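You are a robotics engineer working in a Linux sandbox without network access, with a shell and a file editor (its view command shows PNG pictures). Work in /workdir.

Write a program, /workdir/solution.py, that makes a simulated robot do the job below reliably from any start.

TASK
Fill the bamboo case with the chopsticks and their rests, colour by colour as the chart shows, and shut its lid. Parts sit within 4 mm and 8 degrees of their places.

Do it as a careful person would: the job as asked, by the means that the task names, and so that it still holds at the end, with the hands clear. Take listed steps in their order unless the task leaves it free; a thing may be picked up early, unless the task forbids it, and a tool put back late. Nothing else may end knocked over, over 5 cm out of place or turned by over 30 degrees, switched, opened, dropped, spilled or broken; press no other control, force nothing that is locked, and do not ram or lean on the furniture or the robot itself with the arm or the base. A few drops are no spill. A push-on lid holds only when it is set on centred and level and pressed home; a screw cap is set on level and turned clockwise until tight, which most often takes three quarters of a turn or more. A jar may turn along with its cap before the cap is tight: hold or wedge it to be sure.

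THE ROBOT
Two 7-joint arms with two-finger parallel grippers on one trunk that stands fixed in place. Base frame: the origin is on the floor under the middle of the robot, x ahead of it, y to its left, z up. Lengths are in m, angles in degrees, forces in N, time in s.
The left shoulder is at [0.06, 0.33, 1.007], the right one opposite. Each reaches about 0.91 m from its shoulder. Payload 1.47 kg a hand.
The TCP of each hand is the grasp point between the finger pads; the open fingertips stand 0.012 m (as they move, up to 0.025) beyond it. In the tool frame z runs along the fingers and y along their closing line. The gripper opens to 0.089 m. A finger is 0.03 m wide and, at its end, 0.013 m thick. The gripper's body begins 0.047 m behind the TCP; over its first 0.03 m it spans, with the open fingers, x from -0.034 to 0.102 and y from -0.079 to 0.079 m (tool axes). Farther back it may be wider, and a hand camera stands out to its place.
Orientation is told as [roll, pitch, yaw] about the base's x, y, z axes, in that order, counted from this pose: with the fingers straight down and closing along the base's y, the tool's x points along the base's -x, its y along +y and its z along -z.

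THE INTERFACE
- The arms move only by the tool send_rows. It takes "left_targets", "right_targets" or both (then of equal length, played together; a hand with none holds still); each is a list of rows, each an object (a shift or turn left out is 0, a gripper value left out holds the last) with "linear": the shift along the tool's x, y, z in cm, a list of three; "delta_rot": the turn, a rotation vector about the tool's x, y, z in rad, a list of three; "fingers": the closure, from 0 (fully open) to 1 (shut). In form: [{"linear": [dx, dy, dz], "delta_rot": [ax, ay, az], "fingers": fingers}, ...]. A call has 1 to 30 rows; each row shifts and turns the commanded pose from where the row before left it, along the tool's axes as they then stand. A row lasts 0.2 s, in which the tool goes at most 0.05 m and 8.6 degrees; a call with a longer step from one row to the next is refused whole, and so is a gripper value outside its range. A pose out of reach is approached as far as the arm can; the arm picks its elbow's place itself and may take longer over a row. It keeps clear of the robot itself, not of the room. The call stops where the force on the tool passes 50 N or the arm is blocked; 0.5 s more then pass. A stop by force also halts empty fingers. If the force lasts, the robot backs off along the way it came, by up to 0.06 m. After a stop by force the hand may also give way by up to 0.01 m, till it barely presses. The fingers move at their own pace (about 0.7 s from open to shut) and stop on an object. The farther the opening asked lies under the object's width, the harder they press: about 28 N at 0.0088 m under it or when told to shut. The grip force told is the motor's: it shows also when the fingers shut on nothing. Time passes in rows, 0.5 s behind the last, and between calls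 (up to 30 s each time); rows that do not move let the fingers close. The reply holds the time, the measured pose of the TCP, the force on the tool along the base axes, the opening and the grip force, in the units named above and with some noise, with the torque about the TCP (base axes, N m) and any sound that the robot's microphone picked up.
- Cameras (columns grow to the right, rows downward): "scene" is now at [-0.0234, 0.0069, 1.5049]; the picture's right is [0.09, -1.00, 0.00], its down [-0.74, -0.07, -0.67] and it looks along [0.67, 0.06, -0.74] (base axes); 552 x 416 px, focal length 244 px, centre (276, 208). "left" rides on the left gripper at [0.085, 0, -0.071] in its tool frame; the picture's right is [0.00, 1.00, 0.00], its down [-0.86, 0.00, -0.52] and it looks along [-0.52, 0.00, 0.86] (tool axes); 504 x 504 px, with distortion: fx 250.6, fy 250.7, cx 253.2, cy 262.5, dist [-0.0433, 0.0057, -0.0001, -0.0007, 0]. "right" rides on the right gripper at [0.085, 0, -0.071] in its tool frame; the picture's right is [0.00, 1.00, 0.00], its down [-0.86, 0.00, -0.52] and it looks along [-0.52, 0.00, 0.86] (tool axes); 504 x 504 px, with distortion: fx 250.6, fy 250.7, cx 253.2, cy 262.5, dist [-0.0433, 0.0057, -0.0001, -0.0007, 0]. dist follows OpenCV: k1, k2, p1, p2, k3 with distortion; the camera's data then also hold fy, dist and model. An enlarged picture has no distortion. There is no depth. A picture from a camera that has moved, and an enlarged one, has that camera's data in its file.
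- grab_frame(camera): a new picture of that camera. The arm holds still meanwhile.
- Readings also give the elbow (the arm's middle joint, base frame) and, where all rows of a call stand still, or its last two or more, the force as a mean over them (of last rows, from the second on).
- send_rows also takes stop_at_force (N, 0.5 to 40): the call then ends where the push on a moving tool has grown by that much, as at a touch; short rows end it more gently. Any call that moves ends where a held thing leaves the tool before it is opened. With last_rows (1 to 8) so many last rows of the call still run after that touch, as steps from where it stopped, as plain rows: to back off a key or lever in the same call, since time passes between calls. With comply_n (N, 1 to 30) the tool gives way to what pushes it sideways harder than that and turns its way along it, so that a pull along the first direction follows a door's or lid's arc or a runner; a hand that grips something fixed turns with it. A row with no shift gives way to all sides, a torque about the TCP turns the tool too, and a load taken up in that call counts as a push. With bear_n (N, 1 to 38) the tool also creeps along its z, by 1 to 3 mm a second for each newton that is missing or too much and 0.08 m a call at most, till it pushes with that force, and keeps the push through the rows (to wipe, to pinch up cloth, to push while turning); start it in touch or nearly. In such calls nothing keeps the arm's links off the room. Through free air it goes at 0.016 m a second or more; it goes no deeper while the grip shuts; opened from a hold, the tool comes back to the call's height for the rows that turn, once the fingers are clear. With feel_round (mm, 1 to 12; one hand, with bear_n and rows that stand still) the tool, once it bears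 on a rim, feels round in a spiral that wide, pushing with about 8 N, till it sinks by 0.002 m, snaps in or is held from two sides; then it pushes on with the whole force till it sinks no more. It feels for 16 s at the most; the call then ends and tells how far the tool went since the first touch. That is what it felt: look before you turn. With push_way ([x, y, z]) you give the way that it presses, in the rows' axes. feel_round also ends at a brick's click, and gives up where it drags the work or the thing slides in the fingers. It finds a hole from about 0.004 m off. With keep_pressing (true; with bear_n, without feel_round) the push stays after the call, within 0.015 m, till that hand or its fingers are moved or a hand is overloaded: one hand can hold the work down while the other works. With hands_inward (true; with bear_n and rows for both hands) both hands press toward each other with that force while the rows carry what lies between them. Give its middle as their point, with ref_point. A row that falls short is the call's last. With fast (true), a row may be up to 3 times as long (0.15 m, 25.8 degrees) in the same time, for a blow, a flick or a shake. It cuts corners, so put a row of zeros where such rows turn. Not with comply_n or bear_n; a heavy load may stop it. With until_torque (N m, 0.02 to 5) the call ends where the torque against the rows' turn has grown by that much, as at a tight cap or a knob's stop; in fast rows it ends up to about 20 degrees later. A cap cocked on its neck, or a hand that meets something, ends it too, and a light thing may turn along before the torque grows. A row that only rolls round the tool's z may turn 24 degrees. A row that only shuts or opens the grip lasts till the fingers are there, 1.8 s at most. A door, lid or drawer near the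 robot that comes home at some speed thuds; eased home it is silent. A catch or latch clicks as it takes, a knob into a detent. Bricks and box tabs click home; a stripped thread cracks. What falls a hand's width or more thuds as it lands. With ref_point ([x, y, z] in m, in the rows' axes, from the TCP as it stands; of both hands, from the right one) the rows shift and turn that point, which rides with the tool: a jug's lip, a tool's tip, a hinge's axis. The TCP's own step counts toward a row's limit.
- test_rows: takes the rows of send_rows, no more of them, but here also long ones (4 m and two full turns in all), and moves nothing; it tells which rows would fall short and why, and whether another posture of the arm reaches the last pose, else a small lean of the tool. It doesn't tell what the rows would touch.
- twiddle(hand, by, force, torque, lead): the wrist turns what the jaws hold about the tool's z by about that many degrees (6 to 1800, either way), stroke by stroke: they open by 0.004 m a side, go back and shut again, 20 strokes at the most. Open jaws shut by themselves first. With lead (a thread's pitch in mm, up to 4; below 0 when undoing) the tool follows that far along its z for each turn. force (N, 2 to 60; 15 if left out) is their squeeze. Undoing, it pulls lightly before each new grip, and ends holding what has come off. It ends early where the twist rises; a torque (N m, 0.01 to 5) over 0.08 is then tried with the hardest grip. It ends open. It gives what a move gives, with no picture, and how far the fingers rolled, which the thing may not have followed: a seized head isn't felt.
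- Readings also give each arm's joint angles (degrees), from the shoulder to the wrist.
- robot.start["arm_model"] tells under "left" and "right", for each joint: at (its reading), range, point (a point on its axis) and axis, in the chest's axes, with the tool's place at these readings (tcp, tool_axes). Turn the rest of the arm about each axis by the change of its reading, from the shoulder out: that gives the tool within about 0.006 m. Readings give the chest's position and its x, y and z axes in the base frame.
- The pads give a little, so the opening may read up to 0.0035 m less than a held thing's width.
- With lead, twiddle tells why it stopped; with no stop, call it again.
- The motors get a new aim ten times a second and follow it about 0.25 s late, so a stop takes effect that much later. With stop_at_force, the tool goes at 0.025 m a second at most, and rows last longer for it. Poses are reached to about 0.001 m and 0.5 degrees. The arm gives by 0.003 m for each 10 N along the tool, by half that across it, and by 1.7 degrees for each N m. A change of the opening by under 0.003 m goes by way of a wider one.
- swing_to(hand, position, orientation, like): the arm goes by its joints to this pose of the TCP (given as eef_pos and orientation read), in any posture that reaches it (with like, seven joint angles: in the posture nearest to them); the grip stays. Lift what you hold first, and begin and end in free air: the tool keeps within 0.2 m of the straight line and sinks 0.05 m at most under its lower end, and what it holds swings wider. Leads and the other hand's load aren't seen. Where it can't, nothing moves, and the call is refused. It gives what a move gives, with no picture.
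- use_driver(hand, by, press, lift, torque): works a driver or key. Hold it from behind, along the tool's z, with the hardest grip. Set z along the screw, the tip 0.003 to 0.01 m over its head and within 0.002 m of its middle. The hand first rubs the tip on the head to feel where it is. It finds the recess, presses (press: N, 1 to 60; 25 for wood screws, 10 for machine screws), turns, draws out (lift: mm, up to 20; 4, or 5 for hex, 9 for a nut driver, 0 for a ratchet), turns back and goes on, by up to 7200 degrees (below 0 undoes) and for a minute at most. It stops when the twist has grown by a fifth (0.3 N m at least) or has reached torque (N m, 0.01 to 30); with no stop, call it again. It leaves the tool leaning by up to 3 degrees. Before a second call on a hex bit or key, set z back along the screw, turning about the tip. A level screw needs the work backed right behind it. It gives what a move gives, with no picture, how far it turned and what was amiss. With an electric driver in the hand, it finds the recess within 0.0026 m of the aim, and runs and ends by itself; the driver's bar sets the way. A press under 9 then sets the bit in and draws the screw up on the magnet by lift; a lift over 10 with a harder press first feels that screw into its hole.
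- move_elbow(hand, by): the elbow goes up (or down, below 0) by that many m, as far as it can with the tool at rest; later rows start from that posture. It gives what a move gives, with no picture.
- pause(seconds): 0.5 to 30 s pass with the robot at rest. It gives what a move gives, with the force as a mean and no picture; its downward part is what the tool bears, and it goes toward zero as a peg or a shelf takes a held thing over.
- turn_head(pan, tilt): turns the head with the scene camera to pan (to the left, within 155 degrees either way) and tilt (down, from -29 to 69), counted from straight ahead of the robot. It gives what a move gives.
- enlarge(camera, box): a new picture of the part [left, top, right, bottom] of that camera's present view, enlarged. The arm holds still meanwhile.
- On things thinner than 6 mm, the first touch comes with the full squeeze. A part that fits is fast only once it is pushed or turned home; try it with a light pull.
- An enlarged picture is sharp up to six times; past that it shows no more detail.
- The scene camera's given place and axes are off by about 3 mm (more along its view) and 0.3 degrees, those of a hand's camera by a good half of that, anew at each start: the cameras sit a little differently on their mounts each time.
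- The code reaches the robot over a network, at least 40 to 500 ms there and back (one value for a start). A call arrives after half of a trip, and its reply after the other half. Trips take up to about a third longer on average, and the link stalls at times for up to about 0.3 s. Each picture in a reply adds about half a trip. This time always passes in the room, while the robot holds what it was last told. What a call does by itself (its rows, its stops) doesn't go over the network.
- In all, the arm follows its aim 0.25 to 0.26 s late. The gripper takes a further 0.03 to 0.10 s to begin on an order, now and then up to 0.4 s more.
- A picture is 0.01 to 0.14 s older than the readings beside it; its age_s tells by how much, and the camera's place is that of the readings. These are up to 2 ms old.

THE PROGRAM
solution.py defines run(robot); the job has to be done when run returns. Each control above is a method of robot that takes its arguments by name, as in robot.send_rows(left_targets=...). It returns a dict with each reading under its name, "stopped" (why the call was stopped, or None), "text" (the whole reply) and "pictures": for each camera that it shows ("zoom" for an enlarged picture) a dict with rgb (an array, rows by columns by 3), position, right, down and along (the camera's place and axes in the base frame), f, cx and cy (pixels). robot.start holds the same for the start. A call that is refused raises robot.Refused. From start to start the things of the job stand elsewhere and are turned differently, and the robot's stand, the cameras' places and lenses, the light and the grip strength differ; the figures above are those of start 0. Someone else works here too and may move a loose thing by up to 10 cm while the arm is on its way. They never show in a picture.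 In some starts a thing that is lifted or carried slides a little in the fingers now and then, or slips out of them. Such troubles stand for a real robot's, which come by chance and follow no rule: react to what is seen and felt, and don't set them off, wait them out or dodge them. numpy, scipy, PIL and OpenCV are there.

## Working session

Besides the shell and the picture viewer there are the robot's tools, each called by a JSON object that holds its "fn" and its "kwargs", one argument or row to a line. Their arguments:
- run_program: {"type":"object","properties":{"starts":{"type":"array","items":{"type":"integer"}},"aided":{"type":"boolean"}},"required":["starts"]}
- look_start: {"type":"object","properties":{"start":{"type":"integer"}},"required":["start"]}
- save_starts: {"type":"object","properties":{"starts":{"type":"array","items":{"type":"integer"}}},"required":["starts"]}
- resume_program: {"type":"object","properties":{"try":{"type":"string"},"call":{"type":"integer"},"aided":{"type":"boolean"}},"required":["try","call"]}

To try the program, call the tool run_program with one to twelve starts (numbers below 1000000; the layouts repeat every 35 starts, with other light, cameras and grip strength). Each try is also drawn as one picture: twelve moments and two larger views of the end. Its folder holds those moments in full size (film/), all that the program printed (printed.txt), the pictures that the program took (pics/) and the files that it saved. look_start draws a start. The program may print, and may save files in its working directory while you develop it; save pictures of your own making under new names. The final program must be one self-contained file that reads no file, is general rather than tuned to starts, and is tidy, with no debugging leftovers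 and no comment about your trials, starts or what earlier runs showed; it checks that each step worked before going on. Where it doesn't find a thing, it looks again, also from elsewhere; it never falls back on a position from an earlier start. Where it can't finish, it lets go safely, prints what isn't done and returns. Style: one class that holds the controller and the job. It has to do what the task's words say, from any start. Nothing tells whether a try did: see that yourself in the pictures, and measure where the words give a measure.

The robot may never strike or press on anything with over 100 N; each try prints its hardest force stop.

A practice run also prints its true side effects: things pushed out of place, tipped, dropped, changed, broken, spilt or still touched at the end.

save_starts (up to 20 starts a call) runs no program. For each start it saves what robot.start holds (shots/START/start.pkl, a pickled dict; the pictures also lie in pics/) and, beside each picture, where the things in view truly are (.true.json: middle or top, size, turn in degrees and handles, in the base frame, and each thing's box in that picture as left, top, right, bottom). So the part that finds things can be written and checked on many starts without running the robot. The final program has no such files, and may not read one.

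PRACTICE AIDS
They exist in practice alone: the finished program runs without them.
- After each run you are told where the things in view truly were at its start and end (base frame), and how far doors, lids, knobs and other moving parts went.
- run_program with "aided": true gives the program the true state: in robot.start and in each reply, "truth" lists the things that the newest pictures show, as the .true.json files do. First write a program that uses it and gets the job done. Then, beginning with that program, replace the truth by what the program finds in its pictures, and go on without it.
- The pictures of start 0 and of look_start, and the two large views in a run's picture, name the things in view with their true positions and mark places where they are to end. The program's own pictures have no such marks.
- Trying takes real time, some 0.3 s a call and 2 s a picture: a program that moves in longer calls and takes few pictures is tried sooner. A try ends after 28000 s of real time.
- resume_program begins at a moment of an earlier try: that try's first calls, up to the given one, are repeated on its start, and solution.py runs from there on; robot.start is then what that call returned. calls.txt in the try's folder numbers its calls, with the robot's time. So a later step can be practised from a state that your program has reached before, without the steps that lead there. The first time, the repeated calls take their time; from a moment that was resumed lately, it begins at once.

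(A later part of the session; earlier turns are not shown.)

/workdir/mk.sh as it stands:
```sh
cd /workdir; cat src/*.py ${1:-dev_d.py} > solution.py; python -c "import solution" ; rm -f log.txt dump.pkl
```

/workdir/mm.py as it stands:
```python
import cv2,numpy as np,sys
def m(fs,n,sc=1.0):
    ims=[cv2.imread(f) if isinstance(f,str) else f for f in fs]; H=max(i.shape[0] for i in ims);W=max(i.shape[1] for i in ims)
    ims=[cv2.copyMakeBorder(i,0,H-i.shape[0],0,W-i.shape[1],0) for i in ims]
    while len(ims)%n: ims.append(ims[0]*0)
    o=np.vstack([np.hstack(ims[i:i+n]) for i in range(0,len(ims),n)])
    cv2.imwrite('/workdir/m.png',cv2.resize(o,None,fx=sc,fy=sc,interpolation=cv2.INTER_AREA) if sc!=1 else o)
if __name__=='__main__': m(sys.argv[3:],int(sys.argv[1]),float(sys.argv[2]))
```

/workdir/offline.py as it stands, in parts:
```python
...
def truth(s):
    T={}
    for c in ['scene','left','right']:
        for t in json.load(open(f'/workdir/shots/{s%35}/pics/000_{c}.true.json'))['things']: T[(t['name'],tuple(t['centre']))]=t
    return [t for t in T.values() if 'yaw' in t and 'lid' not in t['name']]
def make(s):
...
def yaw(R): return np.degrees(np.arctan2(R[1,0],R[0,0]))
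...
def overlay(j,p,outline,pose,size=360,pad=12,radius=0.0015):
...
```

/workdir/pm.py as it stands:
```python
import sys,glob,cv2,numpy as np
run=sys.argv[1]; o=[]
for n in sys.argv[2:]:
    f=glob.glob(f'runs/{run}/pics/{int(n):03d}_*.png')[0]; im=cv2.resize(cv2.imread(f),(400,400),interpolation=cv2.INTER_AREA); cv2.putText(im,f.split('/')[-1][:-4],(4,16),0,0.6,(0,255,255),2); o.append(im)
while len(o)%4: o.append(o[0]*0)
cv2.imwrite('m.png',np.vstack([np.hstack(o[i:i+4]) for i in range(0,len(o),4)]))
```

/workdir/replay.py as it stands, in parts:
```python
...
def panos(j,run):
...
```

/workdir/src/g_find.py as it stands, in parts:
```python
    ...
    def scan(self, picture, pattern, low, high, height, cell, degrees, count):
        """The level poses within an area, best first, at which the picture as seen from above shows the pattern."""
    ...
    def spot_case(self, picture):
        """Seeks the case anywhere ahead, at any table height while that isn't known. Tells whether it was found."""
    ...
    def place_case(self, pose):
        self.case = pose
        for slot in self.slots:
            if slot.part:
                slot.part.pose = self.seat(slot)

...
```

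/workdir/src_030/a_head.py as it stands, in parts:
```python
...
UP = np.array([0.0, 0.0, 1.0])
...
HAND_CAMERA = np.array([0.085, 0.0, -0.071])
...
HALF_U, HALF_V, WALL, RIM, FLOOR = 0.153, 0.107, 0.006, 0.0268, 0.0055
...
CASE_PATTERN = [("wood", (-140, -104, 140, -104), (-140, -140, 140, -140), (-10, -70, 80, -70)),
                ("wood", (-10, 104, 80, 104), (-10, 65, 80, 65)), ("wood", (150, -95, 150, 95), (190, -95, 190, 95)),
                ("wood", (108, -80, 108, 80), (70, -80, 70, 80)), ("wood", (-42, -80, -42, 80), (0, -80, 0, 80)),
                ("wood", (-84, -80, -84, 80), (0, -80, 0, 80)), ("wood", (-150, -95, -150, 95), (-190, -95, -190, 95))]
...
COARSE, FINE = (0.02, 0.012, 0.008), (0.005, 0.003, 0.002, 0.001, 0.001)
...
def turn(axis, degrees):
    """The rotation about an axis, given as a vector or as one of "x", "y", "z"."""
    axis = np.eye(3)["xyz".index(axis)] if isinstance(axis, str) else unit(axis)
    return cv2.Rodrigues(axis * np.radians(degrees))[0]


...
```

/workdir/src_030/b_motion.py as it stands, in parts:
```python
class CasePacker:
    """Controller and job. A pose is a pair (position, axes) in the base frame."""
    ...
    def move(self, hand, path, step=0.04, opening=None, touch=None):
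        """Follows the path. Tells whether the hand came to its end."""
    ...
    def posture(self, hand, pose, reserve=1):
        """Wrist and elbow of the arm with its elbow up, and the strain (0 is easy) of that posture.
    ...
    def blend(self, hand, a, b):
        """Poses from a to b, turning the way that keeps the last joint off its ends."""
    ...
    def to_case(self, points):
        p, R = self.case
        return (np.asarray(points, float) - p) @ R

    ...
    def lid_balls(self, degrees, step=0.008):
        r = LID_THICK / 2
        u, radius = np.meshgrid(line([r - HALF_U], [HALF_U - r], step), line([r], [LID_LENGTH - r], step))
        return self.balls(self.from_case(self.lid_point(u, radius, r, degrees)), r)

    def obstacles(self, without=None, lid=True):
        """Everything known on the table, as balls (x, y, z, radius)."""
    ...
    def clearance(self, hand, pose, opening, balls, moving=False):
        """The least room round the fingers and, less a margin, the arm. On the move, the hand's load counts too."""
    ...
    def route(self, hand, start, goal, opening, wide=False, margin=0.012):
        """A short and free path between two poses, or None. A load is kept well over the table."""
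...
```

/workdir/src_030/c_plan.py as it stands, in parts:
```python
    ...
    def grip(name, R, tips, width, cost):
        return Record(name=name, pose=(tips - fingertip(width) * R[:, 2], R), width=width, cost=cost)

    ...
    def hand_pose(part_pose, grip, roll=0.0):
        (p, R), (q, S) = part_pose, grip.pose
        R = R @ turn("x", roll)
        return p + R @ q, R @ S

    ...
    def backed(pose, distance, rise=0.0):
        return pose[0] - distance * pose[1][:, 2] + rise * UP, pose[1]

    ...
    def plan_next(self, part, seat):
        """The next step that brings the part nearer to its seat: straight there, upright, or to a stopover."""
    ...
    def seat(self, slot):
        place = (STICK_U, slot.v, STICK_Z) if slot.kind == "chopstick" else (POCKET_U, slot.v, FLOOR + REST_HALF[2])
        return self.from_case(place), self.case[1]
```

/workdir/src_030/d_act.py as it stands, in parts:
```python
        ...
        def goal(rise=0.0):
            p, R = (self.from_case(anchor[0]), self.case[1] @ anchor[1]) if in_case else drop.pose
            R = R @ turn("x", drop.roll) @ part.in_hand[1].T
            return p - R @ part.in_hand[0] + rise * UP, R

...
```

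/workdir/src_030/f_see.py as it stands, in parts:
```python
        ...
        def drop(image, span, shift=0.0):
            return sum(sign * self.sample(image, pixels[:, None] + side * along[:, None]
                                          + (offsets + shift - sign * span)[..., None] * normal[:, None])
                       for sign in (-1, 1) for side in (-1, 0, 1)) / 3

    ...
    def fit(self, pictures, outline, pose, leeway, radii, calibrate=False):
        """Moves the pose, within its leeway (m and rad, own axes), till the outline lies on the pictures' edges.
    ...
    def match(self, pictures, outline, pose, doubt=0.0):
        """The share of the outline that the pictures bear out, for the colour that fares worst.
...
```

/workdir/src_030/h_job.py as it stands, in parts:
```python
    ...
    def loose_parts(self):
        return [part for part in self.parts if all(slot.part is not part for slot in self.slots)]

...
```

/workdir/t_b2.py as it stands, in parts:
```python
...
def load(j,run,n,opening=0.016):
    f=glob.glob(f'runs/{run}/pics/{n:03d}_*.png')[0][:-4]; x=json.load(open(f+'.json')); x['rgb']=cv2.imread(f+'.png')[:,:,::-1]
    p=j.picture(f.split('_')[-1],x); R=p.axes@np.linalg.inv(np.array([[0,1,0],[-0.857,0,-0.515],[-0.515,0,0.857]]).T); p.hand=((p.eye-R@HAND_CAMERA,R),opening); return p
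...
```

View /workdir/m.png

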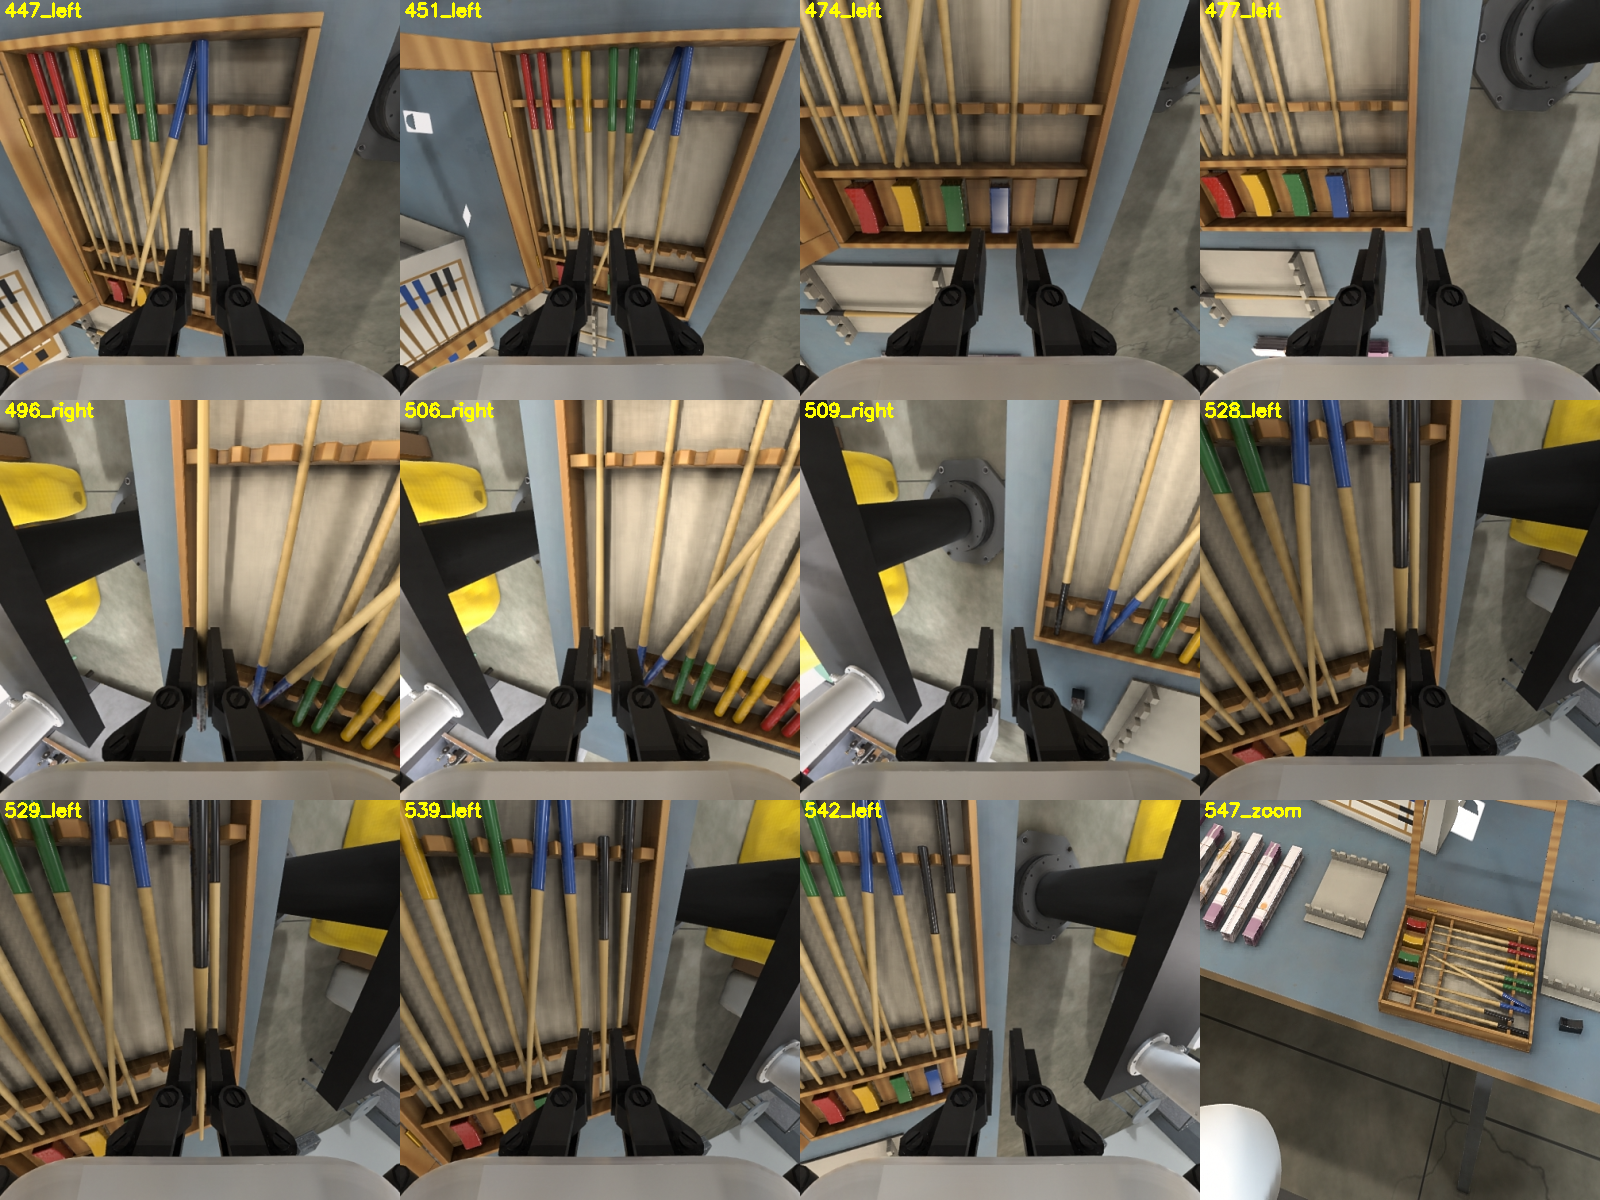

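```bash
cd /workdir && cat offline.py; echo ------; cat t_b2.py; echo -----; cat replay.py; echo ----; cat dev_d.py
```

```text
import sys,pickle,json,time,types,glob,numpy as np
np.set_printoptions(suppress=True,linewidth=200,precision=2)
def log(*a): pass
def sound(r): return []
exec(''.join(open(f).read() for f in sorted(glob.glob('/workdir/src/*.py'))))
class Rob: pass
def truth(s):
    T={}
    for c in ['scene','left','right']:
        for t in json.load(open(f'/workdir/shots/{s%35}/pics/000_{c}.true.json'))['things']: T[(t['name'],tuple(t['centre']))]=t
    return [t for t in T.values() if 'yaw' in t and 'lid' not in t['name']]
def make(s):
    r=Rob(); r.start=pickle.load(open(f'/workdir/shots/{s%35}/start.pkl','rb')); j=CasePacker(r); j.table=0.74; j.parts=[]
    for t in truth(s):
        c=np.array(t['centre']); R=turn('z',t['yaw'])
        if 'case' in t['name']: j.case=(np.array([c[0],c[1],0.74]),R)
        elif t['name'].split()[0] in COLOURS:
            kind='rest' if t['name'].endswith('rest') else 'chopstick'; c[2]=0.7485 if kind=='rest' else 0.758
            j.parts.append(Record(number=len(j.parts),kind=kind,colour=t['name'].split()[0],pose=(c,R),roll=0,shaken=False,mirages=[],failures=Counter()))
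            if kind=='chopstick':
                for e in (-1,1): j.fixtures.append(j.balls(c+line((e*RACK_RAIL,-0.014,0.003),(e*RACK_RAIL,0.014,0.003),0.004)@R.T,0.003))
    j.slots=[Record(kind=k,colour=c,v=(2-r)*ROW_PITCH+sd*(1 if r<4 else -1)*PAIR_HALF,part=None) for r,c in enumerate(COLOURS) for k,sd in (('chopstick',1),('chopstick',-1),('rest',0))]
    j.home=j.case[0]; return j
def yaw(R): return np.degrees(np.arctan2(R[1,0],R[0,0]))
def pic(j,name,d):
    p=j.picture(name.split('_')[0] if name[0] in 'lr' else 'scene',d); p.hand=d.get('hand'); return p
def pano(j,D):
    w=D['scene']; canvas=cv2.resize(np.float32(w['rgb']),None,fx=3,fy=3,interpolation=cv2.INTER_CUBIC); base=canvas.copy()
    for k in D:
        if not k.startswith('tile'): continue
        z=D[k]; sc=3*w['f']/z['f']; sh=[3*w[c]-sc*(z[c]-0.5)-0.5 for c in('cx','cy')]
        l,t=int(sh[0])+2,int(sh[1])+2; r,b=l+548,t+412
        sharp=cv2.warpAffine(np.float32(z['rgb']),np.column_stack([sc*np.eye(2),sh]),(r,b),flags=cv2.INTER_CUBIC,borderMode=cv2.BORDER_REPLICATE)[t:,l:]
        reg=canvas[t:b,l:r]; reg[:]=sharp*np.median((reg+1)/(sharp.clip(0)+1))
    return j.picture('scene',{**w,'rgb':canvas.clip(0,255),**{k:3*w[k] for k in('f','cx','cy')}})
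def overlay(j,p,outline,pose,size=360,pad=12,radius=0.0015):
    E=j.edges(p,outline,pose,radius); P,g,m=E.points,E.gradient,E.miss
    if not len(P): return np.zeros((size,size,3),np.uint8)
    u=j.project(p,P); c=(u.min(0)+u.max(0))/2; sc=size/((u.max(0)-u.min(0)).max()+2*pad)
    im=cv2.warpAffine(p.rgb.astype(np.uint8)[:,:,::-1],np.column_stack([sc*np.eye(2),size/2-sc*(c-0.5)-0.5]),(size,size),flags=cv2.INTER_CUBIC)
    for q,e,gg in zip((u-c)*sc+size/2-0.5,m,g):
        ok=abs(e)<max(0.0008*np.linalg.norm(gg),1.0)
        cv2.circle(im,tuple(np.round(q*16).astype(int)),18,(255,255,0) if ok else (255,0,255),-1,cv2.LINE_AA,4)
    return im
CasePacker.err=lambda *a:''
------
from offline import *
def load(j,run,n,opening=0.016):
    f=glob.glob(f'runs/{run}/pics/{n:03d}_*.png')[0][:-4]; x=json.load(open(f+'.json')); x['rgb']=cv2.imread(f+'.png')[:,:,::-1]
    p=j.picture(f.split('_')[-1],x); R=p.axes@np.linalg.inv(np.array([[0,1,0],[-0.857,0,-0.515],[-0.515,0,0.857]]).T); p.hand=((p.eye-R@HAND_CAMERA,R),opening); return p
if __name__=='__main__':
    j=make(2014); j.far_edge=0.85
    for q in j.parts:
        if q.kind=='rest': j.vacated.append(q.pose[0])
        elif q.colour!='black': j.racked.append(q.pose)
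    for k,sl in enumerate(j.slots[:12]):
        p=[p for p in j.loose_parts() if (p.kind,p.colour)==(sl.kind,sl.colour)][0]; sl.part=p; p.pose=j.seat(sl)
    sl=j.slots[12]; part=min([p for p in j.loose_parts() if p.kind=='chopstick'],key=lambda p:p.pose[0][1])
    P=[load(j,'027_start2014',n) for n in (1158,1155)]
    print(j.examine.__name__, j.spot_part(part,P,part.pose[0],0.1,0.5),part.pose)
    for k in range(10):
        t0=time.time(); plan=j.plan_next(part,j.seat(sl)); t1=time.time()
        hand=plan.hand; p,R=j.hand_pose(part.pose,plan.grip,plan.pick.roll)
        part.in_hand=R.T@(part.pose[0]-p),R.T@part.pose[1]@turn('x',plan.pick.roll); j.held[hand]=part
        start=j.backed(j.backed((p,R),0,0.012),0.04)
        q,S=j.hand_pose(plan.drop.pose,plan.grip,plan.drop.roll); goal=q+0.03*UP,S
        path=j.route(hand,start,goal,plan.grip.width); balls=j.obstacles(without=part)
        print(plan.hand,plan.grip.name,plan.pick.roll,plan.drop.roll,'%.1f'%plan.cost,'%.1f %.1f s'%(t1-t0,time.time()-t1),path and len(path),'start room %.1f'%(1000*j.clearance(hand,start,plan.grip.width,balls,True)),path and min(j.clearance(hand,x,plan.grip.width,balls,True) for x in path))
        j.held[hand]=None; part.failures[hand,plan.grip.name]+=1
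-----
from offline import *
import mm,re
_C={}
def num(f): return int(f.split('/')[-1].split('_')[0])
def frames(run):
    if run not in _C:
        D=[];f=open(f'/workdir/runs/{run}/dump.pkl','rb')
        while True:
            try: D.append(pickle.load(f))
            except EOFError: break
        fs=[x[:-4] for x in sorted(glob.glob(f'/workdir/runs/{run}/pics/*_[lr]*.png'),key=num) if '/000_' not in x]
        k=0
        for d in D:
            while k<len(fs) and np.linalg.norm(np.array(json.load(open(fs[k]+'.json'))['position'])-d['eye'])>3e-4: k+=1
            d['file']=fs[k] if k<len(fs) else None; k+=1
        _C[run]=D
    return _C[run]
def state(run,n):
    d=frames(run)[n]; j=make(int(run.split('start')[1])); j.case,j.table,j.mounts,j.lid_angle=d['case'],d['table'],dict(d['mounts']),d['lid']; j.home=j.case[0]; j.far_edge=j.case[0][0]+0.25
    j.parts=[Record(number=i,kind=k,colour=c,pose=p,roll=r,shaken=False,in_hand=h,mirages=[],failures=Counter()) for i,(k,c,p,r,h) in enumerate(d['parts'])]
    return j
def shot(j,run,n):
    d=frames(run)[n]; x=json.load(open(d['file']+'.json')); x['rgb']=cv2.imread(d['file']+'.png')[:,:,::-1]
    p=j.picture(d['camera'],x); p.hand=d['hand']; return p
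def true_pose(run,n,kind,colour,near):
    name=colour+(' chopstick' if kind=='chopstick' else ' chopstick rest')
    c=[t for t in frames(run)[n]['things'] if t['name']==name]
    return min(c,key=lambda t:np.linalg.norm(np.array(t['centre'])-near)) if c else None
def panos(j,run):
    fs=[x[:-4] for x in sorted(glob.glob(f'/workdir/runs/{run}/pics/*.png'),key=num) if '/000_' not in x]; out=[]
    def rd(f): x=json.load(open(f+'.json')); x['rgb']=cv2.imread(f+'.png')[:,:,::-1]; return x
    for i,f in enumerate(fs):
        if f.endswith('scene') and i+1<len(fs) and fs[i+1].endswith('zoom'):
            D={'scene':rd(f)}; k=i+1
            while k<len(fs) and fs[k].endswith('zoom'): D['tile%d'%k]=rd(fs[k]); k+=1
            yield pano(j,D)
----


import time, traceback, pickle
_DUMP = open('dump.pkl', 'wb')
T0 = time.time()
_LOG = open('log.txt', 'w')
def log(*a):
    print(*a, file=_LOG, flush=True)

def sound(r):
    return [l for l in r['text'].split('\n') if 'heard' in l.lower()]

class Dev(CasePacker):
    things = []
    count = 0
    def snap(self, camera):
        r = self.robot.grab_frame(camera=camera)
        t = r.get('truth') or []
        self.things = t['things'] if isinstance(t, dict) else t
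        p = self.picture(camera, r["pictures"][camera])
        pickle.dump(dict(n=self.count, camera=camera, eye=p.eye, hand=p.hand, case=self.case, table=self.table, mounts=dict(self.mounts), lid=self.lid_angle,
                         parts=[(q.kind, q.colour, q.pose, q.roll, q.in_hand if self.held.get(camera) is q else None) for q in self.parts], things=self.things), _DUMP); _DUMP.flush()
        log('      #%d' % self.count); self.count += 1
        return p
    def err(self, part, pose):
        name = part.colour + (' chopstick' if part.kind == 'chopstick' else ' chopstick rest')
        c = [t for t in self.things if t['name'] == name]
        if not c: return ''
        t = min(c, key=lambda t: np.linalg.norm(np.array(t['centre']) - pose[0]))
        y = np.degrees(np.arctan2(pose[1][1, 0], pose[1][0, 0]))
        return 'TRUE-est %s yaw %.1f tilt %s z %s' % (np.round(1000 * (np.array(t['centre']) - pose[0]) @ level_axes(pose[1][:, 0]), 1), (t['yaw'] - y + 90) % 180 - 90, t['tilt'], t['foot_top_z'])

def run(robot):
    np.set_printoptions(suppress=True, linewidth=250)
    try:
        Dev(robot).do_job()
    except Exception:
        log(traceback.format_exc())
    log('END %.0f' % (time.time() - T0))
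```

```bash
cd /workdir && cat > t_rg.py <<'E'
from replay import *
from t_b2 import load
run='031_start2068'
def fresh(n=13):
    j=make(2068); j.far_edge=0.85; j.case=(np.array([0.595,0.133,0.74]),turn('z',-90))
    for sl in j.slots[:n]:
        p=[p for p in j.loose_parts() if (p.kind,p.colour)==(sl.kind,sl.colour)][0]; sl.part=p; p.pose=j.seat(sl)
    return j
if __name__=='__main__':
    j=fresh(); S=list(panos(j,run)); print(len(S))
    true=(np.array([0.589,0.101,0.74]),turn('z',-87))
    for s in S[-3:]:
        j=fresh()
        G=j.scan(s,CASE_PATTERN,(0.2,-0.7),(1.0,0.7),j.table+RIM,0.006,4,5)
        print([(round(float(g),2),np.round(p[:2],3),round(yaw(R))) for g,(p,R) in G])
        print('spot',j.spot_case(s),j.case[0],yaw(j.case[1]))
        j=fresh(); j.place_case(true); pose=j.fit([s],j.case_outline,true,(0.01,0.01,0,0,0,0.05),FINE); print('at truth',j.match([s],j.case_outline,pose),pose[0]*1000,yaw(pose[1]))
    ims=[overlay(j,S[-1],j.case_outline,pose,600)]
    j=fresh(0); j.case=(np.array([0.595,0.133,0.74]),turn('z',-90)); pose=j.fit([S[0]],j.case_outline,j.case,(0.01,0.01,0,0,0,0.05),FINE); print('first',j.match([S[0]],j.case_outline,pose)); ims.append(overlay(j,S[0],j.case_outline,pose,600))
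    cv2.imwrite('m.png',np.hstack(ims))
    for n in (447,451,474,477,496,506,509,528,529,539,542):
        out=[]
        for c in (fresh().case,true):
            j=fresh(); j.place_case(c); P=[load(j,run,n)]
            pose=j.fit(P,j.case_outline,c,(0.003,0.003,0,0,0,0.015),FINE); out.append('%.2f %s %.1f'%(j.match(P,j.case_outline,pose,1.0),np.round(1000*pose[0][:2]),yaw(pose[1])))
        print(n,out)
E
python t_rg.py
```

```text
4
[(0.3, array([0.57, 0.09]), 0), (0.22, array([0.57, 0.05]), 0), (0.21, array([0.6 , 0.03]), 124), (0.21, array([ 0.76, -0.05]), 20), (0.2, array([0.56, 0.14]), 12)]
spot False [0.59 0.13 0.74] -90.0
at truth 0.753731343283582 [589.22  99.78 740.  ] -87.35967654903574
[(0.3, array([0.57, 0.09]), 0), (0.22, array([0.57, 0.05]), 0), (0.21, array([0.6 , 0.03]), 124), (0.21, array([ 0.76, -0.05]), 20), (0.2, array([0.56, 0.13]), 12)]
spot False [0.59 0.13 0.74] -90.0
at truth 0.746268656716418 [589.23  99.78 740.  ] -87.36233782272186
[(0.3, array([0.57, 0.09]), 0), (0.22, array([0.57, 0.05]), 0), (0.21, array([0.6 , 0.03]), 124), (0.21, array([ 0.76, -0.05]), 20), (0.2, array([0.56, 0.14]), 12)]
spot False [0.59 0.13 0.74] -90.0
at truth 0.746268656716418 [589.23  99.79 740.  ] -87.35681508936463
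first 0.9
447 ['0.97 [597. 134.] -89.3', '0.39 [594. 102.] -87.3']
451 ['0.96 [598. 134.] -89.2', '0.19 [588. 102.] -87.6']
474 ['0.95 [598. 133.] -89.2', '0.07 [591. 101.] -85.8']
477 ['0.84 [598. 134.] -89.3', '0.10 [589. 102.] -87.1']
496 ['0.51 [596. 136.] -90.7', '0.52 [589.  94.] -89.2']
506 ['0.83 [598. 134.] -89.7', '0.34 [589.  96.] -87.6']
509 ['0.88 [598. 134.] -89.7', '0.35 [597. 101.] -88.6']
528 ['0.38 [594. 139.] -90.2', '0.76 [589. 103.] -86.9']
529 ['0.61 [588. 136.] -87.2', '0.76 [589. 102.] -87.0']
539 ['0.23 [594. 135.] -90.1', '0.86 [590. 102.] -86.9']
542 ['0.36 [593. 135.] -89.7', '0.72 [589. 102.] -87.0']
```

View /workdir/m.png

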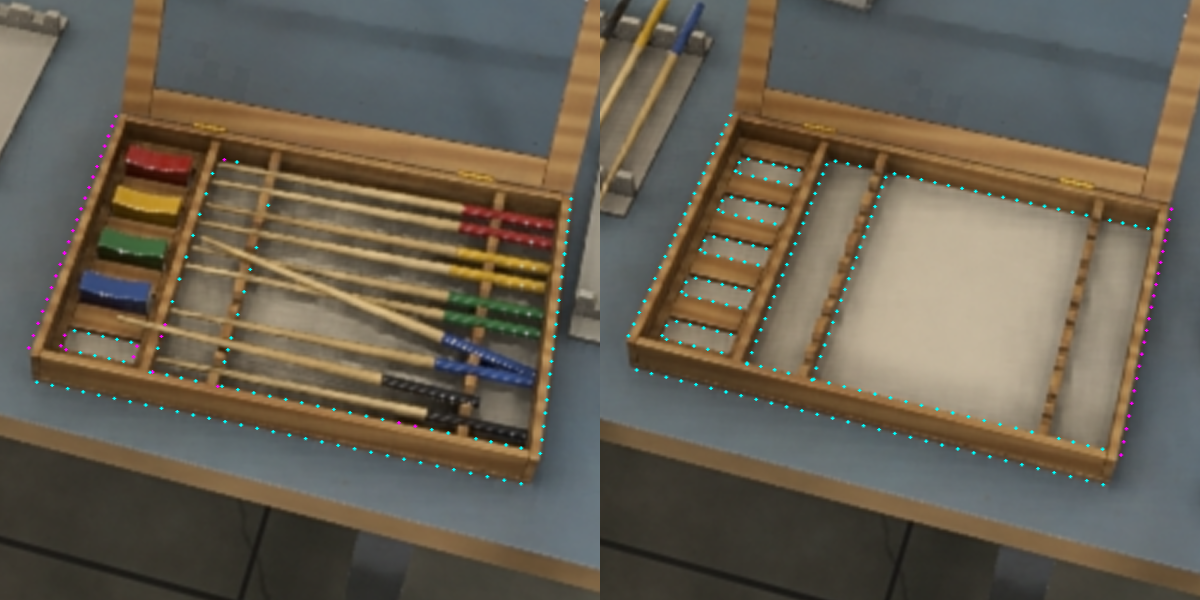

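```bash
cd /workdir && python pm.py 031_start2068 407 416 419 427 430 438 516 519; python - <<'E'
import re
L=open('/workdir/runs/031_start2068/calls.txt').read().split('\n')
print(' | '.join(l for l in L if l and 385<=int(l.split()[0])<=416))
E
```

```text
385 677.4 s test_rows | 386 680.4 s send_rows | 387 680.6 s grab_frame | 388 681.0 s test_rows | 389 682.5 s send_rows | 390 682.7 s grab_frame | 391 684.2 s send_rows | 392 685.6 s send_rows | 393 687.4 s send_rows | 394 688.9 s send_rows | 395 691.4 s send_rows | 396 691.9 s test_rows | 397 697.5 s send_rows | 398 697.7 s grab_frame | 399 699.0 s send_rows | 400 700.1 s send_rows | 401 702.0 s send_rows | 402 704.0 s send_rows | 403 705.4 s send_rows | 404 707.3 s send_rows | 405 707.6 s test_rows | 406 708.7 s send_rows | 407 708.9 s grab_frame | 408 709.3 s test_rows | 409 711.0 s send_rows | 410 711.2 s grab_frame | 411 712.0 s test_rows | 412 716.7 s send_rows | 413 717.9 s send_rows | 414 718.1 s grab_frame | 415 718.5 s test_rows | 416 720.0 s send_rows
```

View /workdir/m.png

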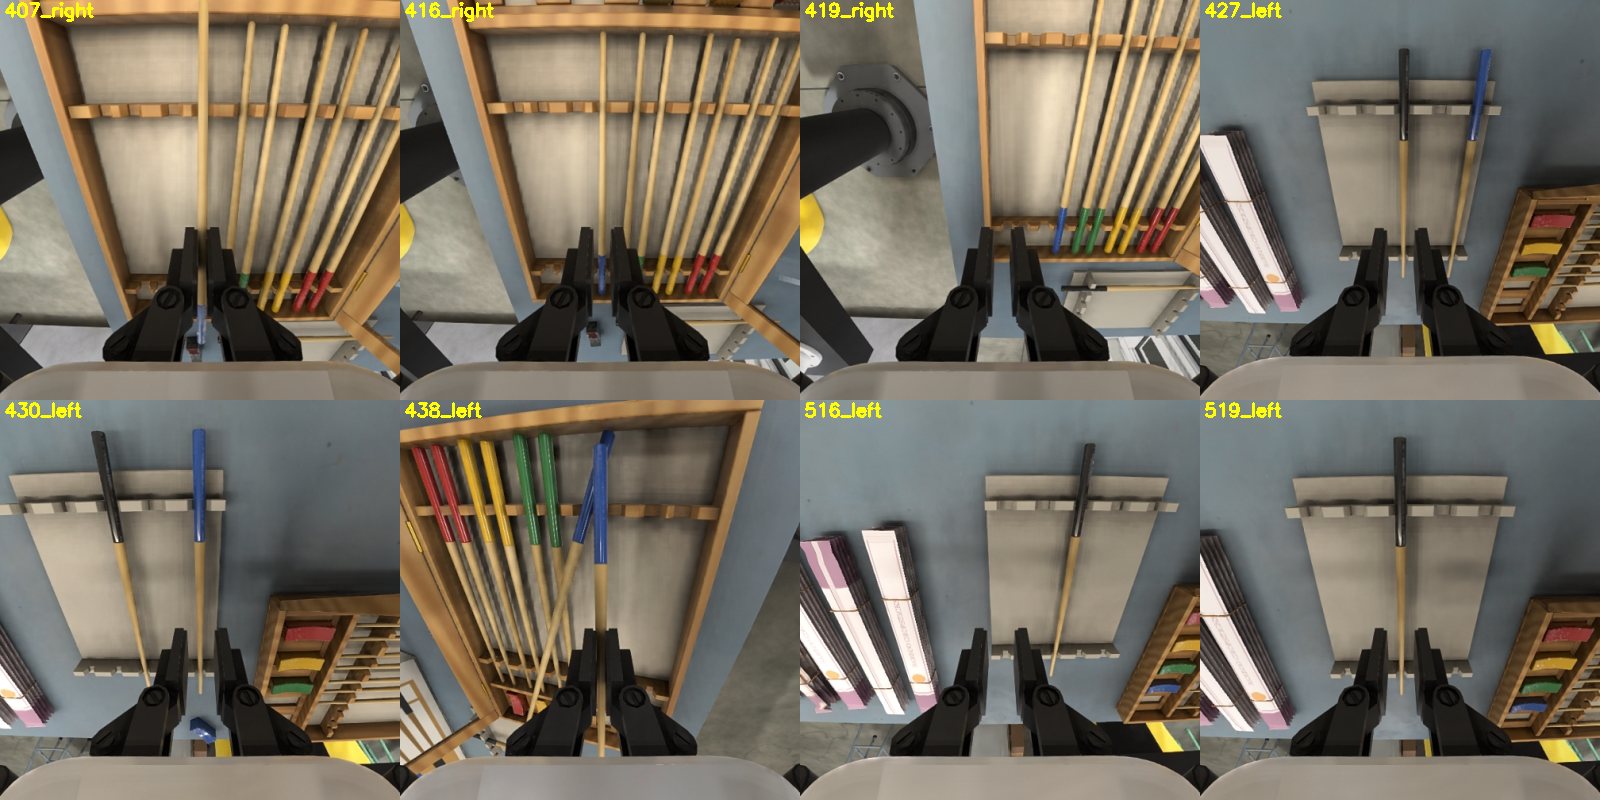

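```bash
cd /workdir; grep -l "REGAIN CASE" runs/0[23]*/log.txt | wc -l; for f in runs/02[3-9]*/log.txt runs/030*/log.txt; do n=$(grep -c "REGAIN CASE" $f); [ $n -gt 0 ] && echo -n "$(echo $f | cut -d/ -f2):$n "; done; echo; grep -B6 "REGAIN CASE" runs/030*/log.txt | cut -c1-200 | grep -v "#" | head -60
```

```text
27
023_start1107:4 023_start1108:2 023_start1109:5 023_start1110:11 023_start1112:6 023_start1113:3 023_start1114:11 023_start1115:9 023_start1116:4 023_start1117:2 023_start1118:5 025_start1124:1 025_start1125:1 025_start1126:1 025_start1128:1 025_start1129:4 025_start1130:1 030_start2035:1 030_start2038:1 030_start2064:1 
runs/030_start2035/log.txt-    examine blue chopstick 0.94 0.87 0 [1.6 0.4 0.7] [-0.   0.1 -0.3] TRUE-est [-1.  -0.5 -0.8] yaw -0.1 tilt 0 z [0.754, 0.761]
runs/030_start2035/log.txt-  SEATED
runs/030_start2035/log.txt-  CLOSER
runs/030_start2035/log.txt-  ROOM [-0.008294   -0.03722257 -0.        ]
runs/030_start2035/log.txt-    creep [-0.6  2.   0.8] [-0.4, -0.2, 0.1] False
runs/030_start2035/log.txt-    slid [ -5.6 -29.6  -0.2] [1.5, 6.0, 3.3]
runs/030_start2035/log.txt:    REGAIN CASE
--
runs/030_start2038/log.txt-    examine blue chopstick 1.00 1.00 0 [-0.2 -0.5  1.2] [-0.   0.5  0.1] TRUE-est [ 0.6  1.  -0.7] yaw 0.2 tilt 0 z [0.754, 0.761]
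runs/030_start2038/log.txt-  SEATED
runs/030_start2038/log.txt-  CLOSER
runs/030_start2038/log.txt-  ROOM [-0.01256546 -0.03541397  0.        ]
runs/030_start2038/log.txt-    creep [ 0.2  0.4 -0.1] [-0.5, -0.6, -0.1] False
runs/030_start2038/log.txt-    slid [-11.9 -34.5   0.2] [1.3, 1.9, -1.2]
runs/030_start2038/log.txt:    REGAIN CASE
--
runs/030_start2064/log.txt-    examine blue chopstick 0.96 0.92 0 [ 1.2 -0.4  1. ] [ 0.  -0.1  0. ] TRUE-est [-1.   0.2 -1. ] yaw -0.3 tilt 8 z [0.754, 0.762]
runs/030_start2064/log.txt-  SEATED
runs/030_start2064/log.txt-  CLOSER
runs/030_start2064/log.txt-  ROOM [-0.00609978 -0.03796996  0.        ]
runs/030_start2064/log.txt-    creep [ 0.3  1.4 -1.5] [-1.7, 0.6, 0.8] False
runs/030_start2064/log.txt-    slid [ -5.9 -32.7  -0.1] [1.6, 3.5, 1.6]
runs/030_start2064/log.txt:    REGAIN CASE
```

```bash
cd /workdir && cat > t_rg2.py <<'E'
from t_rg import *
for n,slot,colour in ((10,10,'blue'),(13,13,'black')):
    j=fresh(n); j.place_case((np.array([0.598,0.134,0.74]),turn('z',-89.3)))
    sl=j.slots[slot]; part=max([p for p in j.loose_parts() if (p.kind,p.colour)==('chopstick',colour)],key=lambda p:p.pose[0][1])
    if part.pose[0][1]<0.2:
        other=j.slots[slot-1].part; other.pose,part.pose=j.seat(j.slots[slot-1]),[np.array(t['centre']) for t in truth(2068) if t['name']==colour+' chopstick' and t['centre'][1]>0.2][0]
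        part.pose=(part.pose,np.eye(3))
    plan=j.plan_next(part,j.seat(sl)); hand=plan.hand
    p,R=j.hand_pose(part.pose,plan.grip,plan.pick.roll)
    part.in_hand=R.T@(part.pose[0]-p),R.T@part.pose[1]@turn('x',plan.pick.roll); j.held[hand]=part
    start=j.backed(j.backed((p,R),0,0.012),0.04)
    q,S=j.hand_pose(plan.drop.pose,plan.grip,plan.drop.roll); goal=q+0.03*UP,S
    print(hand,plan.grip.name,plan.pick.roll,plan.drop.roll,'goal eye',goal[0]+goal[1]@HAND_CAMERA)
    path=j.route(hand,start,goal,plan.grip.width); balls=j.obstacles(without=part); lid=j.lid_balls(120)
    for P in [start]+path:
        a,b,_=j.load(part); A,B=P[0]+P[1]@a,P[0]+P[1]@b; arm=j.posture(hand,P,0)
        print(np.round(1000*P[0]),'point',np.round(1000*j.to_case(A)),'butt',np.round(1000*j.to_case(B)),'room %.0f lid %.0f'%(1000*j.clearance(hand,P,plan.grip.width,balls,True),1000*j.clearance(hand,P,plan.grip.width,lid,True)))
E
python t_rg2.py; python - <<'E'
import json
for n in ('430_left','438_left','519_left','528_left'): print(n,json.load(open(f'/workdir/runs/031_start2068/pics/{n}.json'))['position'])
E
```

```text
left (180, 0.0) 0 14 goal eye [0.53 0.02 0.88]
[700. 349. 831.] point [-215.   -8.   70.] butt [-212.  217.   70.] room 25 lid 25
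[677. 348. 848.] point [-215.  -31.   87.] butt [-212.  194.   87.] room 37 lid 37
[653. 348. 864.] point [-214.  -55.  103.] butt [-212.  170.  103.] room 46 lid 46
[630. 347. 881.] point [-214.  -78.  120.] butt [-211.  147.  120.] room 56 lid 56
[624. 329. 876.] point [-209.  -83.  113.] butt [-181.  140.  117.] room 30 lid 30
[618. 312. 871.] point [-204.  -86.  107.] butt [-151.  132.  114.] room 18 lid 18
[612. 294. 866.] point [-198.  -88.  100.] butt [-122.  123.  111.] room 25 lid 25
[606. 277. 862.] point [-192.  -89.   94.] butt [-93. 112. 108.] room 33 lid 33
[601. 259. 857.] point [-186.  -89.   88.] butt [-64. 100. 104.] room 41 lid 41
[595. 241. 852.] point [-178.  -87.   82.] butt [-37.  87. 100.] room 51 lid 51
[589. 224. 847.] point [-170.  -84.   77.] butt [-10.  73.  96.] room 48 lid 61
[583. 206. 843.] point [-161.  -80.   72.] butt [16. 58. 92.] room 42 lid 70
[577. 189. 838.] point [-150.  -76.   68.] butt [41. 42. 86.] room 37 lid 66
[571. 171. 833.] point [-139.  -71.   64.] butt [64. 25. 81.] room 35 lid 61
[565. 153. 828.] point [-126.  -65.   61.] butt [87.  7. 75.] room 35 lid 56
[559. 136. 823.] point [-112.  -59.   58.] butt [107. -10.  68.] room 31 lid 51
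[553. 118. 819.] point [-97. -52.  55.] butt [127. -28.  61.] room 27 lid 47
[547. 101. 814.] point [-80. -46.  53.] butt [145. -46.  53.] room 23 lid 42
left (180, 0.0) 0 -21 goal eye [0.56 0.02 0.88]
[700. 405. 831.] point [-271.   -7.   70.] butt [-268.  218.   70.] room 42 lid 64
[681. 386. 830.] point [-252.  -27.   69.] butt [-250.  198.   69.] room 41 lid 58
[661. 367. 828.] point [-234.  -47.   67.] butt [-231.  178.   67.] room 40 lid 56
[642. 348. 827.] point [-215.  -66.   66.] butt [-212.  159.   66.] room 38 lid 42
[622. 329. 826.] point [-196.  -86.   65.] butt [-194.  139.   65.] room 37 lid 37
[603. 310. 824.] point [-178. -106.   64.] butt [-175.  119.   64.] room 21 lid 21
[583. 291. 823.] point [-159. -125.   62.] butt [-156.  100.   62.] room 21 lid 21
[564. 272. 822.] point [-140. -145.   61.] butt [-137.   80.   61.] room 30 lid 37
[544. 254. 821.] point [-122. -165.   60.] butt [-119.   60.   60.] room 29 lid 47
[544. 243. 820.] point [-123. -165.   62.] butt [-97.  59.  56.] room 30 lid 46
[544. 233. 819.] point [-124. -164.   64.] butt [-75.  55.  53.] room 26 lid 45
[543. 223. 819.] point [-125. -162.   66.] butt [-54.  51.  50.] room 24 lid 44
[543. 213. 818.] point [-126. -158.   67.] butt [-33.  45.  47.] room 21 lid 43
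[542. 202. 818.] point [-126. -154.   69.] butt [-12.  39.  45.] room 22 lid 45
[542. 192. 817.] point [-126. -148.   69.] butt [ 8. 31. 43.] room 19 lid 45
[541. 182. 816.] point [-125. -142.   70.] butt [27. 22. 42.] room 18 lid 44
[541. 172. 816.] point [-123. -134.   70.] butt [45. 13. 41.] room 16 lid 43
[540. 162. 815.] point [-120. -126.   69.] butt [63.  2. 40.] room 16 lid 42
[540. 151. 815.] point [-116. -117.   68.] butt [79. -9. 41.] room 16 lid 41
[540. 141. 814.] point [-111. -108.   66.] butt [ 95. -20.  42.] room 17 lid 41
[539. 131. 813.] point [-105.  -98.   63.] butt [109. -32.  43.] room 16 lid 40
[539. 121. 813.] point [-98. -88.  60.] butt [122. -44.  46.] room 19 lid 40
[538. 111. 812.] point [-89. -78.  56.] butt [134. -56.  49.] room 22 lid 39
[538. 100. 811.] point [-80. -68.  52.] butt [145. -68.  52.] room 22 lid 39
430_left [0.7826, 0.3486, 0.8981]
438_left [0.5289, 0.0157, 0.8831]
519_left [0.7861, 0.4061, 0.8991]
528_left [0.5621, 0.0163, 0.8789]
```

```bash
cd /workdir && cat > dev_i.py <<'E'


def log(*a): pass
def sound(r): return []
def run(robot):
    np.set_printoptions(suppress=True, linewidth=250, precision=3)
    j = CasePacker(robot); hand = 'left'
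    def show(tag):
        r = robot.grab_frame(camera='scene'); t = r.get('truth') or []; t = t['things'] if isinstance(t, dict) else t
        print(tag, r['clock'], j.pose(hand)[0], [(x['name'], x['centre'], x.get('yaw')) for x in t if x['name'] in ('bamboo case', 'blue chopstick')])
    show('start')
    p, R = j.aim[hand]
    j.move(hand, [(p + 0.06 * UP, R)]); show('up')
    j.move(hand, [(np.array([0.5, p[1] + 0.03, p[2] + 0.06]), R)]); show('back')
    S = turn('z', -87) @ R
    j.move(hand, j.blend(hand, j.aim[hand], (np.array([0.5, p[1] + 0.03, p[2] + 0.06]), S))); show('turned')
    for y in (0.3, 0.2, 0.1):
        j.move(hand, [(np.array([0.52, y, p[2] + 0.06]), S)]); show('over')
    j.move(hand, [(np.array([0.54, 0.1, p[2]]), S)]); show('down')
    j.move(hand, [(np.array([0.45, 0.4, p[2] + 0.1]), S)]); show('away')
E
sh mk.sh dev_i.py
```

```text
(no output)
```

{"fn": "resume_program", "kwargs": {
  "try": "031_start2068",
  "call": 482,
  "aided": true
}}

```text
start 2068: the program crashed; ended at 811 s after 1 calls; force stops 0; side effects: stick black a is still touched; picture: runs/032_start2068/film.png
truly, at the start (base frame, m): bamboo case middle [0.595, 0.133, 0.753], turned -90.0 degrees; red chopstick rest middle [0.504, -0.101, 0.748], turned -62.0 degrees; red chopstick middle [0.7, 0.433, 0.758], turned 0.0 degrees; red chopstick middle [0.7, -0.135, 0.758], turned 180.0 degrees; yellow chopstick rest middle [0.529, 0.499, 0.748], turned -113.0 degrees; yellow chopstick middle [0.7, 0.377, 0.758], turned 0.0 degrees; yellow chopstick middle [0.7, -0.191, 0.758], turned 180.0 degrees; green chopstick rest middle [0.494, -0.173, 0.748], turned 37.0 degrees; green chopstick middle [0.7, 0.461, 0.758], turned 0.0 degrees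; green chopstick middle [0.7, -0.163, 0.758], turned 180.0 degrees; blue chopstick rest middle [0.49, 0.345, 0.748], turned 36.0 degrees; blue chopstick middle [0.7, 0.349, 0.758], turned 0.0 degrees; blue chopstick middle [0.7, -0.107, 0.758], turned 180.0 degrees; black chopstick rest middle [0.558, -0.129, 0.748], turned -81.0 degrees; black chopstick middle [0.7, 0.405, 0.758], turned 0.0 degrees; black chopstick middle [0.7, -0.079, 0.758], turned 180.0 degrees
truly, at the end (base frame, m): bamboo case middle [0.596, 0.133, 0.753], turned -90.0 degrees; red chopstick rest middle [0.672, 0.254, 0.756], turned 91.0 degrees; red chopstick middle [0.681, 0.099, 0.758], turned -90.0 degrees; red chopstick middle [0.665, 0.099, 0.758], turned -90.0 degrees; yellow chopstick rest middle [0.634, 0.25, 0.753], turned -90.0 degrees; yellow chopstick middle [0.626, 0.101, 0.758], turned -89.0 degrees; yellow chopstick middle [0.643, 0.099, 0.758], turned -90.0 degrees; green chopstick rest middle [0.596, 0.249, 0.753], turned 90.0 degrees; green chopstick middle [0.589, 0.101, 0.758], turned -90.0 degrees; green chopstick middle [0.604, 0.099, 0.758], turned -90.0 degrees; blue chopstick rest middle [0.49, 0.345, 0.748], turned 36.0 degrees; blue chopstick middle [0.598, 0.349, 0.762], turned -1.0 degrees; blue chopstick middle [0.567, 0.099, 0.758], turned -90.0 degrees; black chopstick rest middle [0.558, -0.129, 0.748], turned -81.0 degrees; black chopstick middle [0.7, 0.405, 0.81], turned 0.0 degrees; black chopstick middle [0.512, 0.098, 0.758], turned -89.0 degrees
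Traceback (most recent call last):
  File "solution.py", line 1957, in run
    show('start')
    ~~~~^^^^^^^^^
  File "solution.py", line 1956, in show
    print(tag, r['clock'], j.pose(hand)[0], [(x['name'], x['centre'], x.get('yaw')) for x in t if x['name'] in ('bamboo case', 'blue chopstick')])
               ~^^^^^^^^^
KeyError: 'clock'
```

```bash
cd /workdir && cat > solution.py <<'E'
def run(robot):
    robot.grab_frame(camera='left')
E
```

```text
(no output)
```

{"fn": "resume_program", "kwargs": {
  "try": "031_start2068",
  "call": 484,
  "aided": true
}}

```text
start 2068: the program ran to its end; ended at 821 s after 1 calls; force stops 0; side effects: stick black a is still touched; picture: runs/033_start2068/film.png
truly, at the start (base frame, m): bamboo case middle [0.595, 0.133, 0.753], turned -90.0 degrees; red chopstick rest middle [0.504, -0.101, 0.748], turned -62.0 degrees; red chopstick middle [0.7, 0.433, 0.758], turned 0.0 degrees; red chopstick middle [0.7, -0.135, 0.758], turned 180.0 degrees; yellow chopstick rest middle [0.529, 0.499, 0.748], turned -113.0 degrees; yellow chopstick middle [0.7, 0.377, 0.758], turned 0.0 degrees; yellow chopstick middle [0.7, -0.191, 0.758], turned 180.0 degrees; green chopstick rest middle [0.494, -0.173, 0.748], turned 37.0 degrees; green chopstick middle [0.7, 0.461, 0.758], turned 0.0 degrees; green chopstick middle [0.7, -0.163, 0.758], turned 180.0 degrees; blue chopstick rest middle [0.49, 0.345, 0.748], turned 36.0 degrees; blue chopstick middle [0.7, 0.349, 0.758], turned 0.0 degrees; blue chopstick middle [0.7, -0.107, 0.758], turned 180.0 degrees; black chopstick rest middle [0.558, -0.129, 0.748], turned -81.0 degrees; black chopstick middle [0.7, 0.405, 0.758], turned 0.0 degrees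; black chopstick middle [0.7, -0.079, 0.758], turned 180.0 degrees
truly, at the end (base frame, m): bamboo case middle [0.596, 0.133, 0.753], turned -90.0 degrees; red chopstick rest middle [0.672, 0.254, 0.756], turned 91.0 degrees; red chopstick middle [0.681, 0.099, 0.758], turned -90.0 degrees; red chopstick middle [0.665, 0.099, 0.758], turned -90.0 degrees; yellow chopstick rest middle [0.634, 0.25, 0.753], turned -90.0 degrees; yellow chopstick middle [0.626, 0.101, 0.758], turned -89.0 degrees; yellow chopstick middle [0.643, 0.099, 0.758], turned -90.0 degrees; green chopstick rest middle [0.596, 0.249, 0.753], turned 90.0 degrees; green chopstick middle [0.589, 0.101, 0.758], turned -90.0 degrees; green chopstick middle [0.604, 0.099, 0.758], turned -90.0 degrees; blue chopstick rest middle [0.49, 0.345, 0.748], turned 36.0 degrees; blue chopstick middle [0.598, 0.349, 0.762], turned -1.0 degrees; blue chopstick middle [0.567, 0.099, 0.758], turned -90.0 degrees; black chopstick rest middle [0.558, -0.129, 0.748], turned -81.0 degrees; black chopstick middle [0.529, 0.101, 0.792], turned -90.0 degrees; black chopstick middle [0.512, 0.098, 0.758], turned -89.0 degrees
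```

```bash
cd /workdir && cp sol_031.py solution.py && ls runs/031_start2067/film runs/031_start2067/pics | head -20; cat runs/031_start2067/pics/000_scene.json | head -c 700; echo; ls -d runs/02* runs/03* | wc -l; for d in runs/02[3-9]* runs/03[01]*; do echo -n "$(basename $d):$(ls $d/pics 2>/dev/null | grep -c scene.png) "; done; df -h /workdir | tail -1; nproc
```

```text
runs/031_start2067/film:
00_0s.png
01_17s.png
02_56s.png
03_82s.png
04_135s.png
05_222s.png
06_281s.png
07_395s.png
08_491s.png
09_614s.png
10_846s.png
11_852s.png

runs/031_start2067/pics:
000_left.json
000_left.png
000_right.json
000_right.png
000_scene.json
{"position": [-0.0249, -0.0001, 1.5023], "right": [-0.0013, -1.0, 0.0], "down": [-0.7645, 0.001, -0.6446], "along": [0.6446, -0.0009, -0.7645], "f": 239.2, "cx": 276.0, "cy": 208.0, "age_s": 0.037}
97
023_start1107:7 023_start1108:6 023_start1109:8 023_start1110:14 023_start1112:9 023_start1113:6 023_start1114:14 023_start1115:12 023_start1116:7 023_start1117:5 023_start1118:8 024_start2001:4 024_start2002:4 025_start1120:3 025_start1121:3 025_start1122:3 025_start1123:3 025_start1124:4 025_start1125:4 025_start1126:4 025_start1127:3 025_start1128:4 025_start1129:7 025_start1130:4 025_start1131:3 026_start1130:3 026_start1132:3 026_start1133:3 026_start1136:3 027_start2003:5 027_start2004:4 027_start2005:5 027_start2006:4 027_start2007:4 027_start2008:4 027_start2009:4 027_start2010:4 027_start2011:4 027_start2012:6 027_start2013:4 027_start2014:5 028_start2014:1 029_start2015:3 029_start2017:3 029_start2018:3 029_start2020:3 030_start2030:4 030_start2031:4 030_start2032:4 030_start2033:4 030_start2034:4 030_start2035:5 030_start2036:4 030_start2038:5 030_start2046:4 030_start2049:4 030_start2056:4 030_start2064:5 031_start2067:4 031_start2068:6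 031_start2069:4 031_start2070:5 031_start2071:4 031_start2072:4 031_start2073:5 031_start2074:4 031_start2075:4 031_start2076:4 031_start2077:4 031_start2078:4 /dev/vda        252G  5.2G   76G   7% /
2
```

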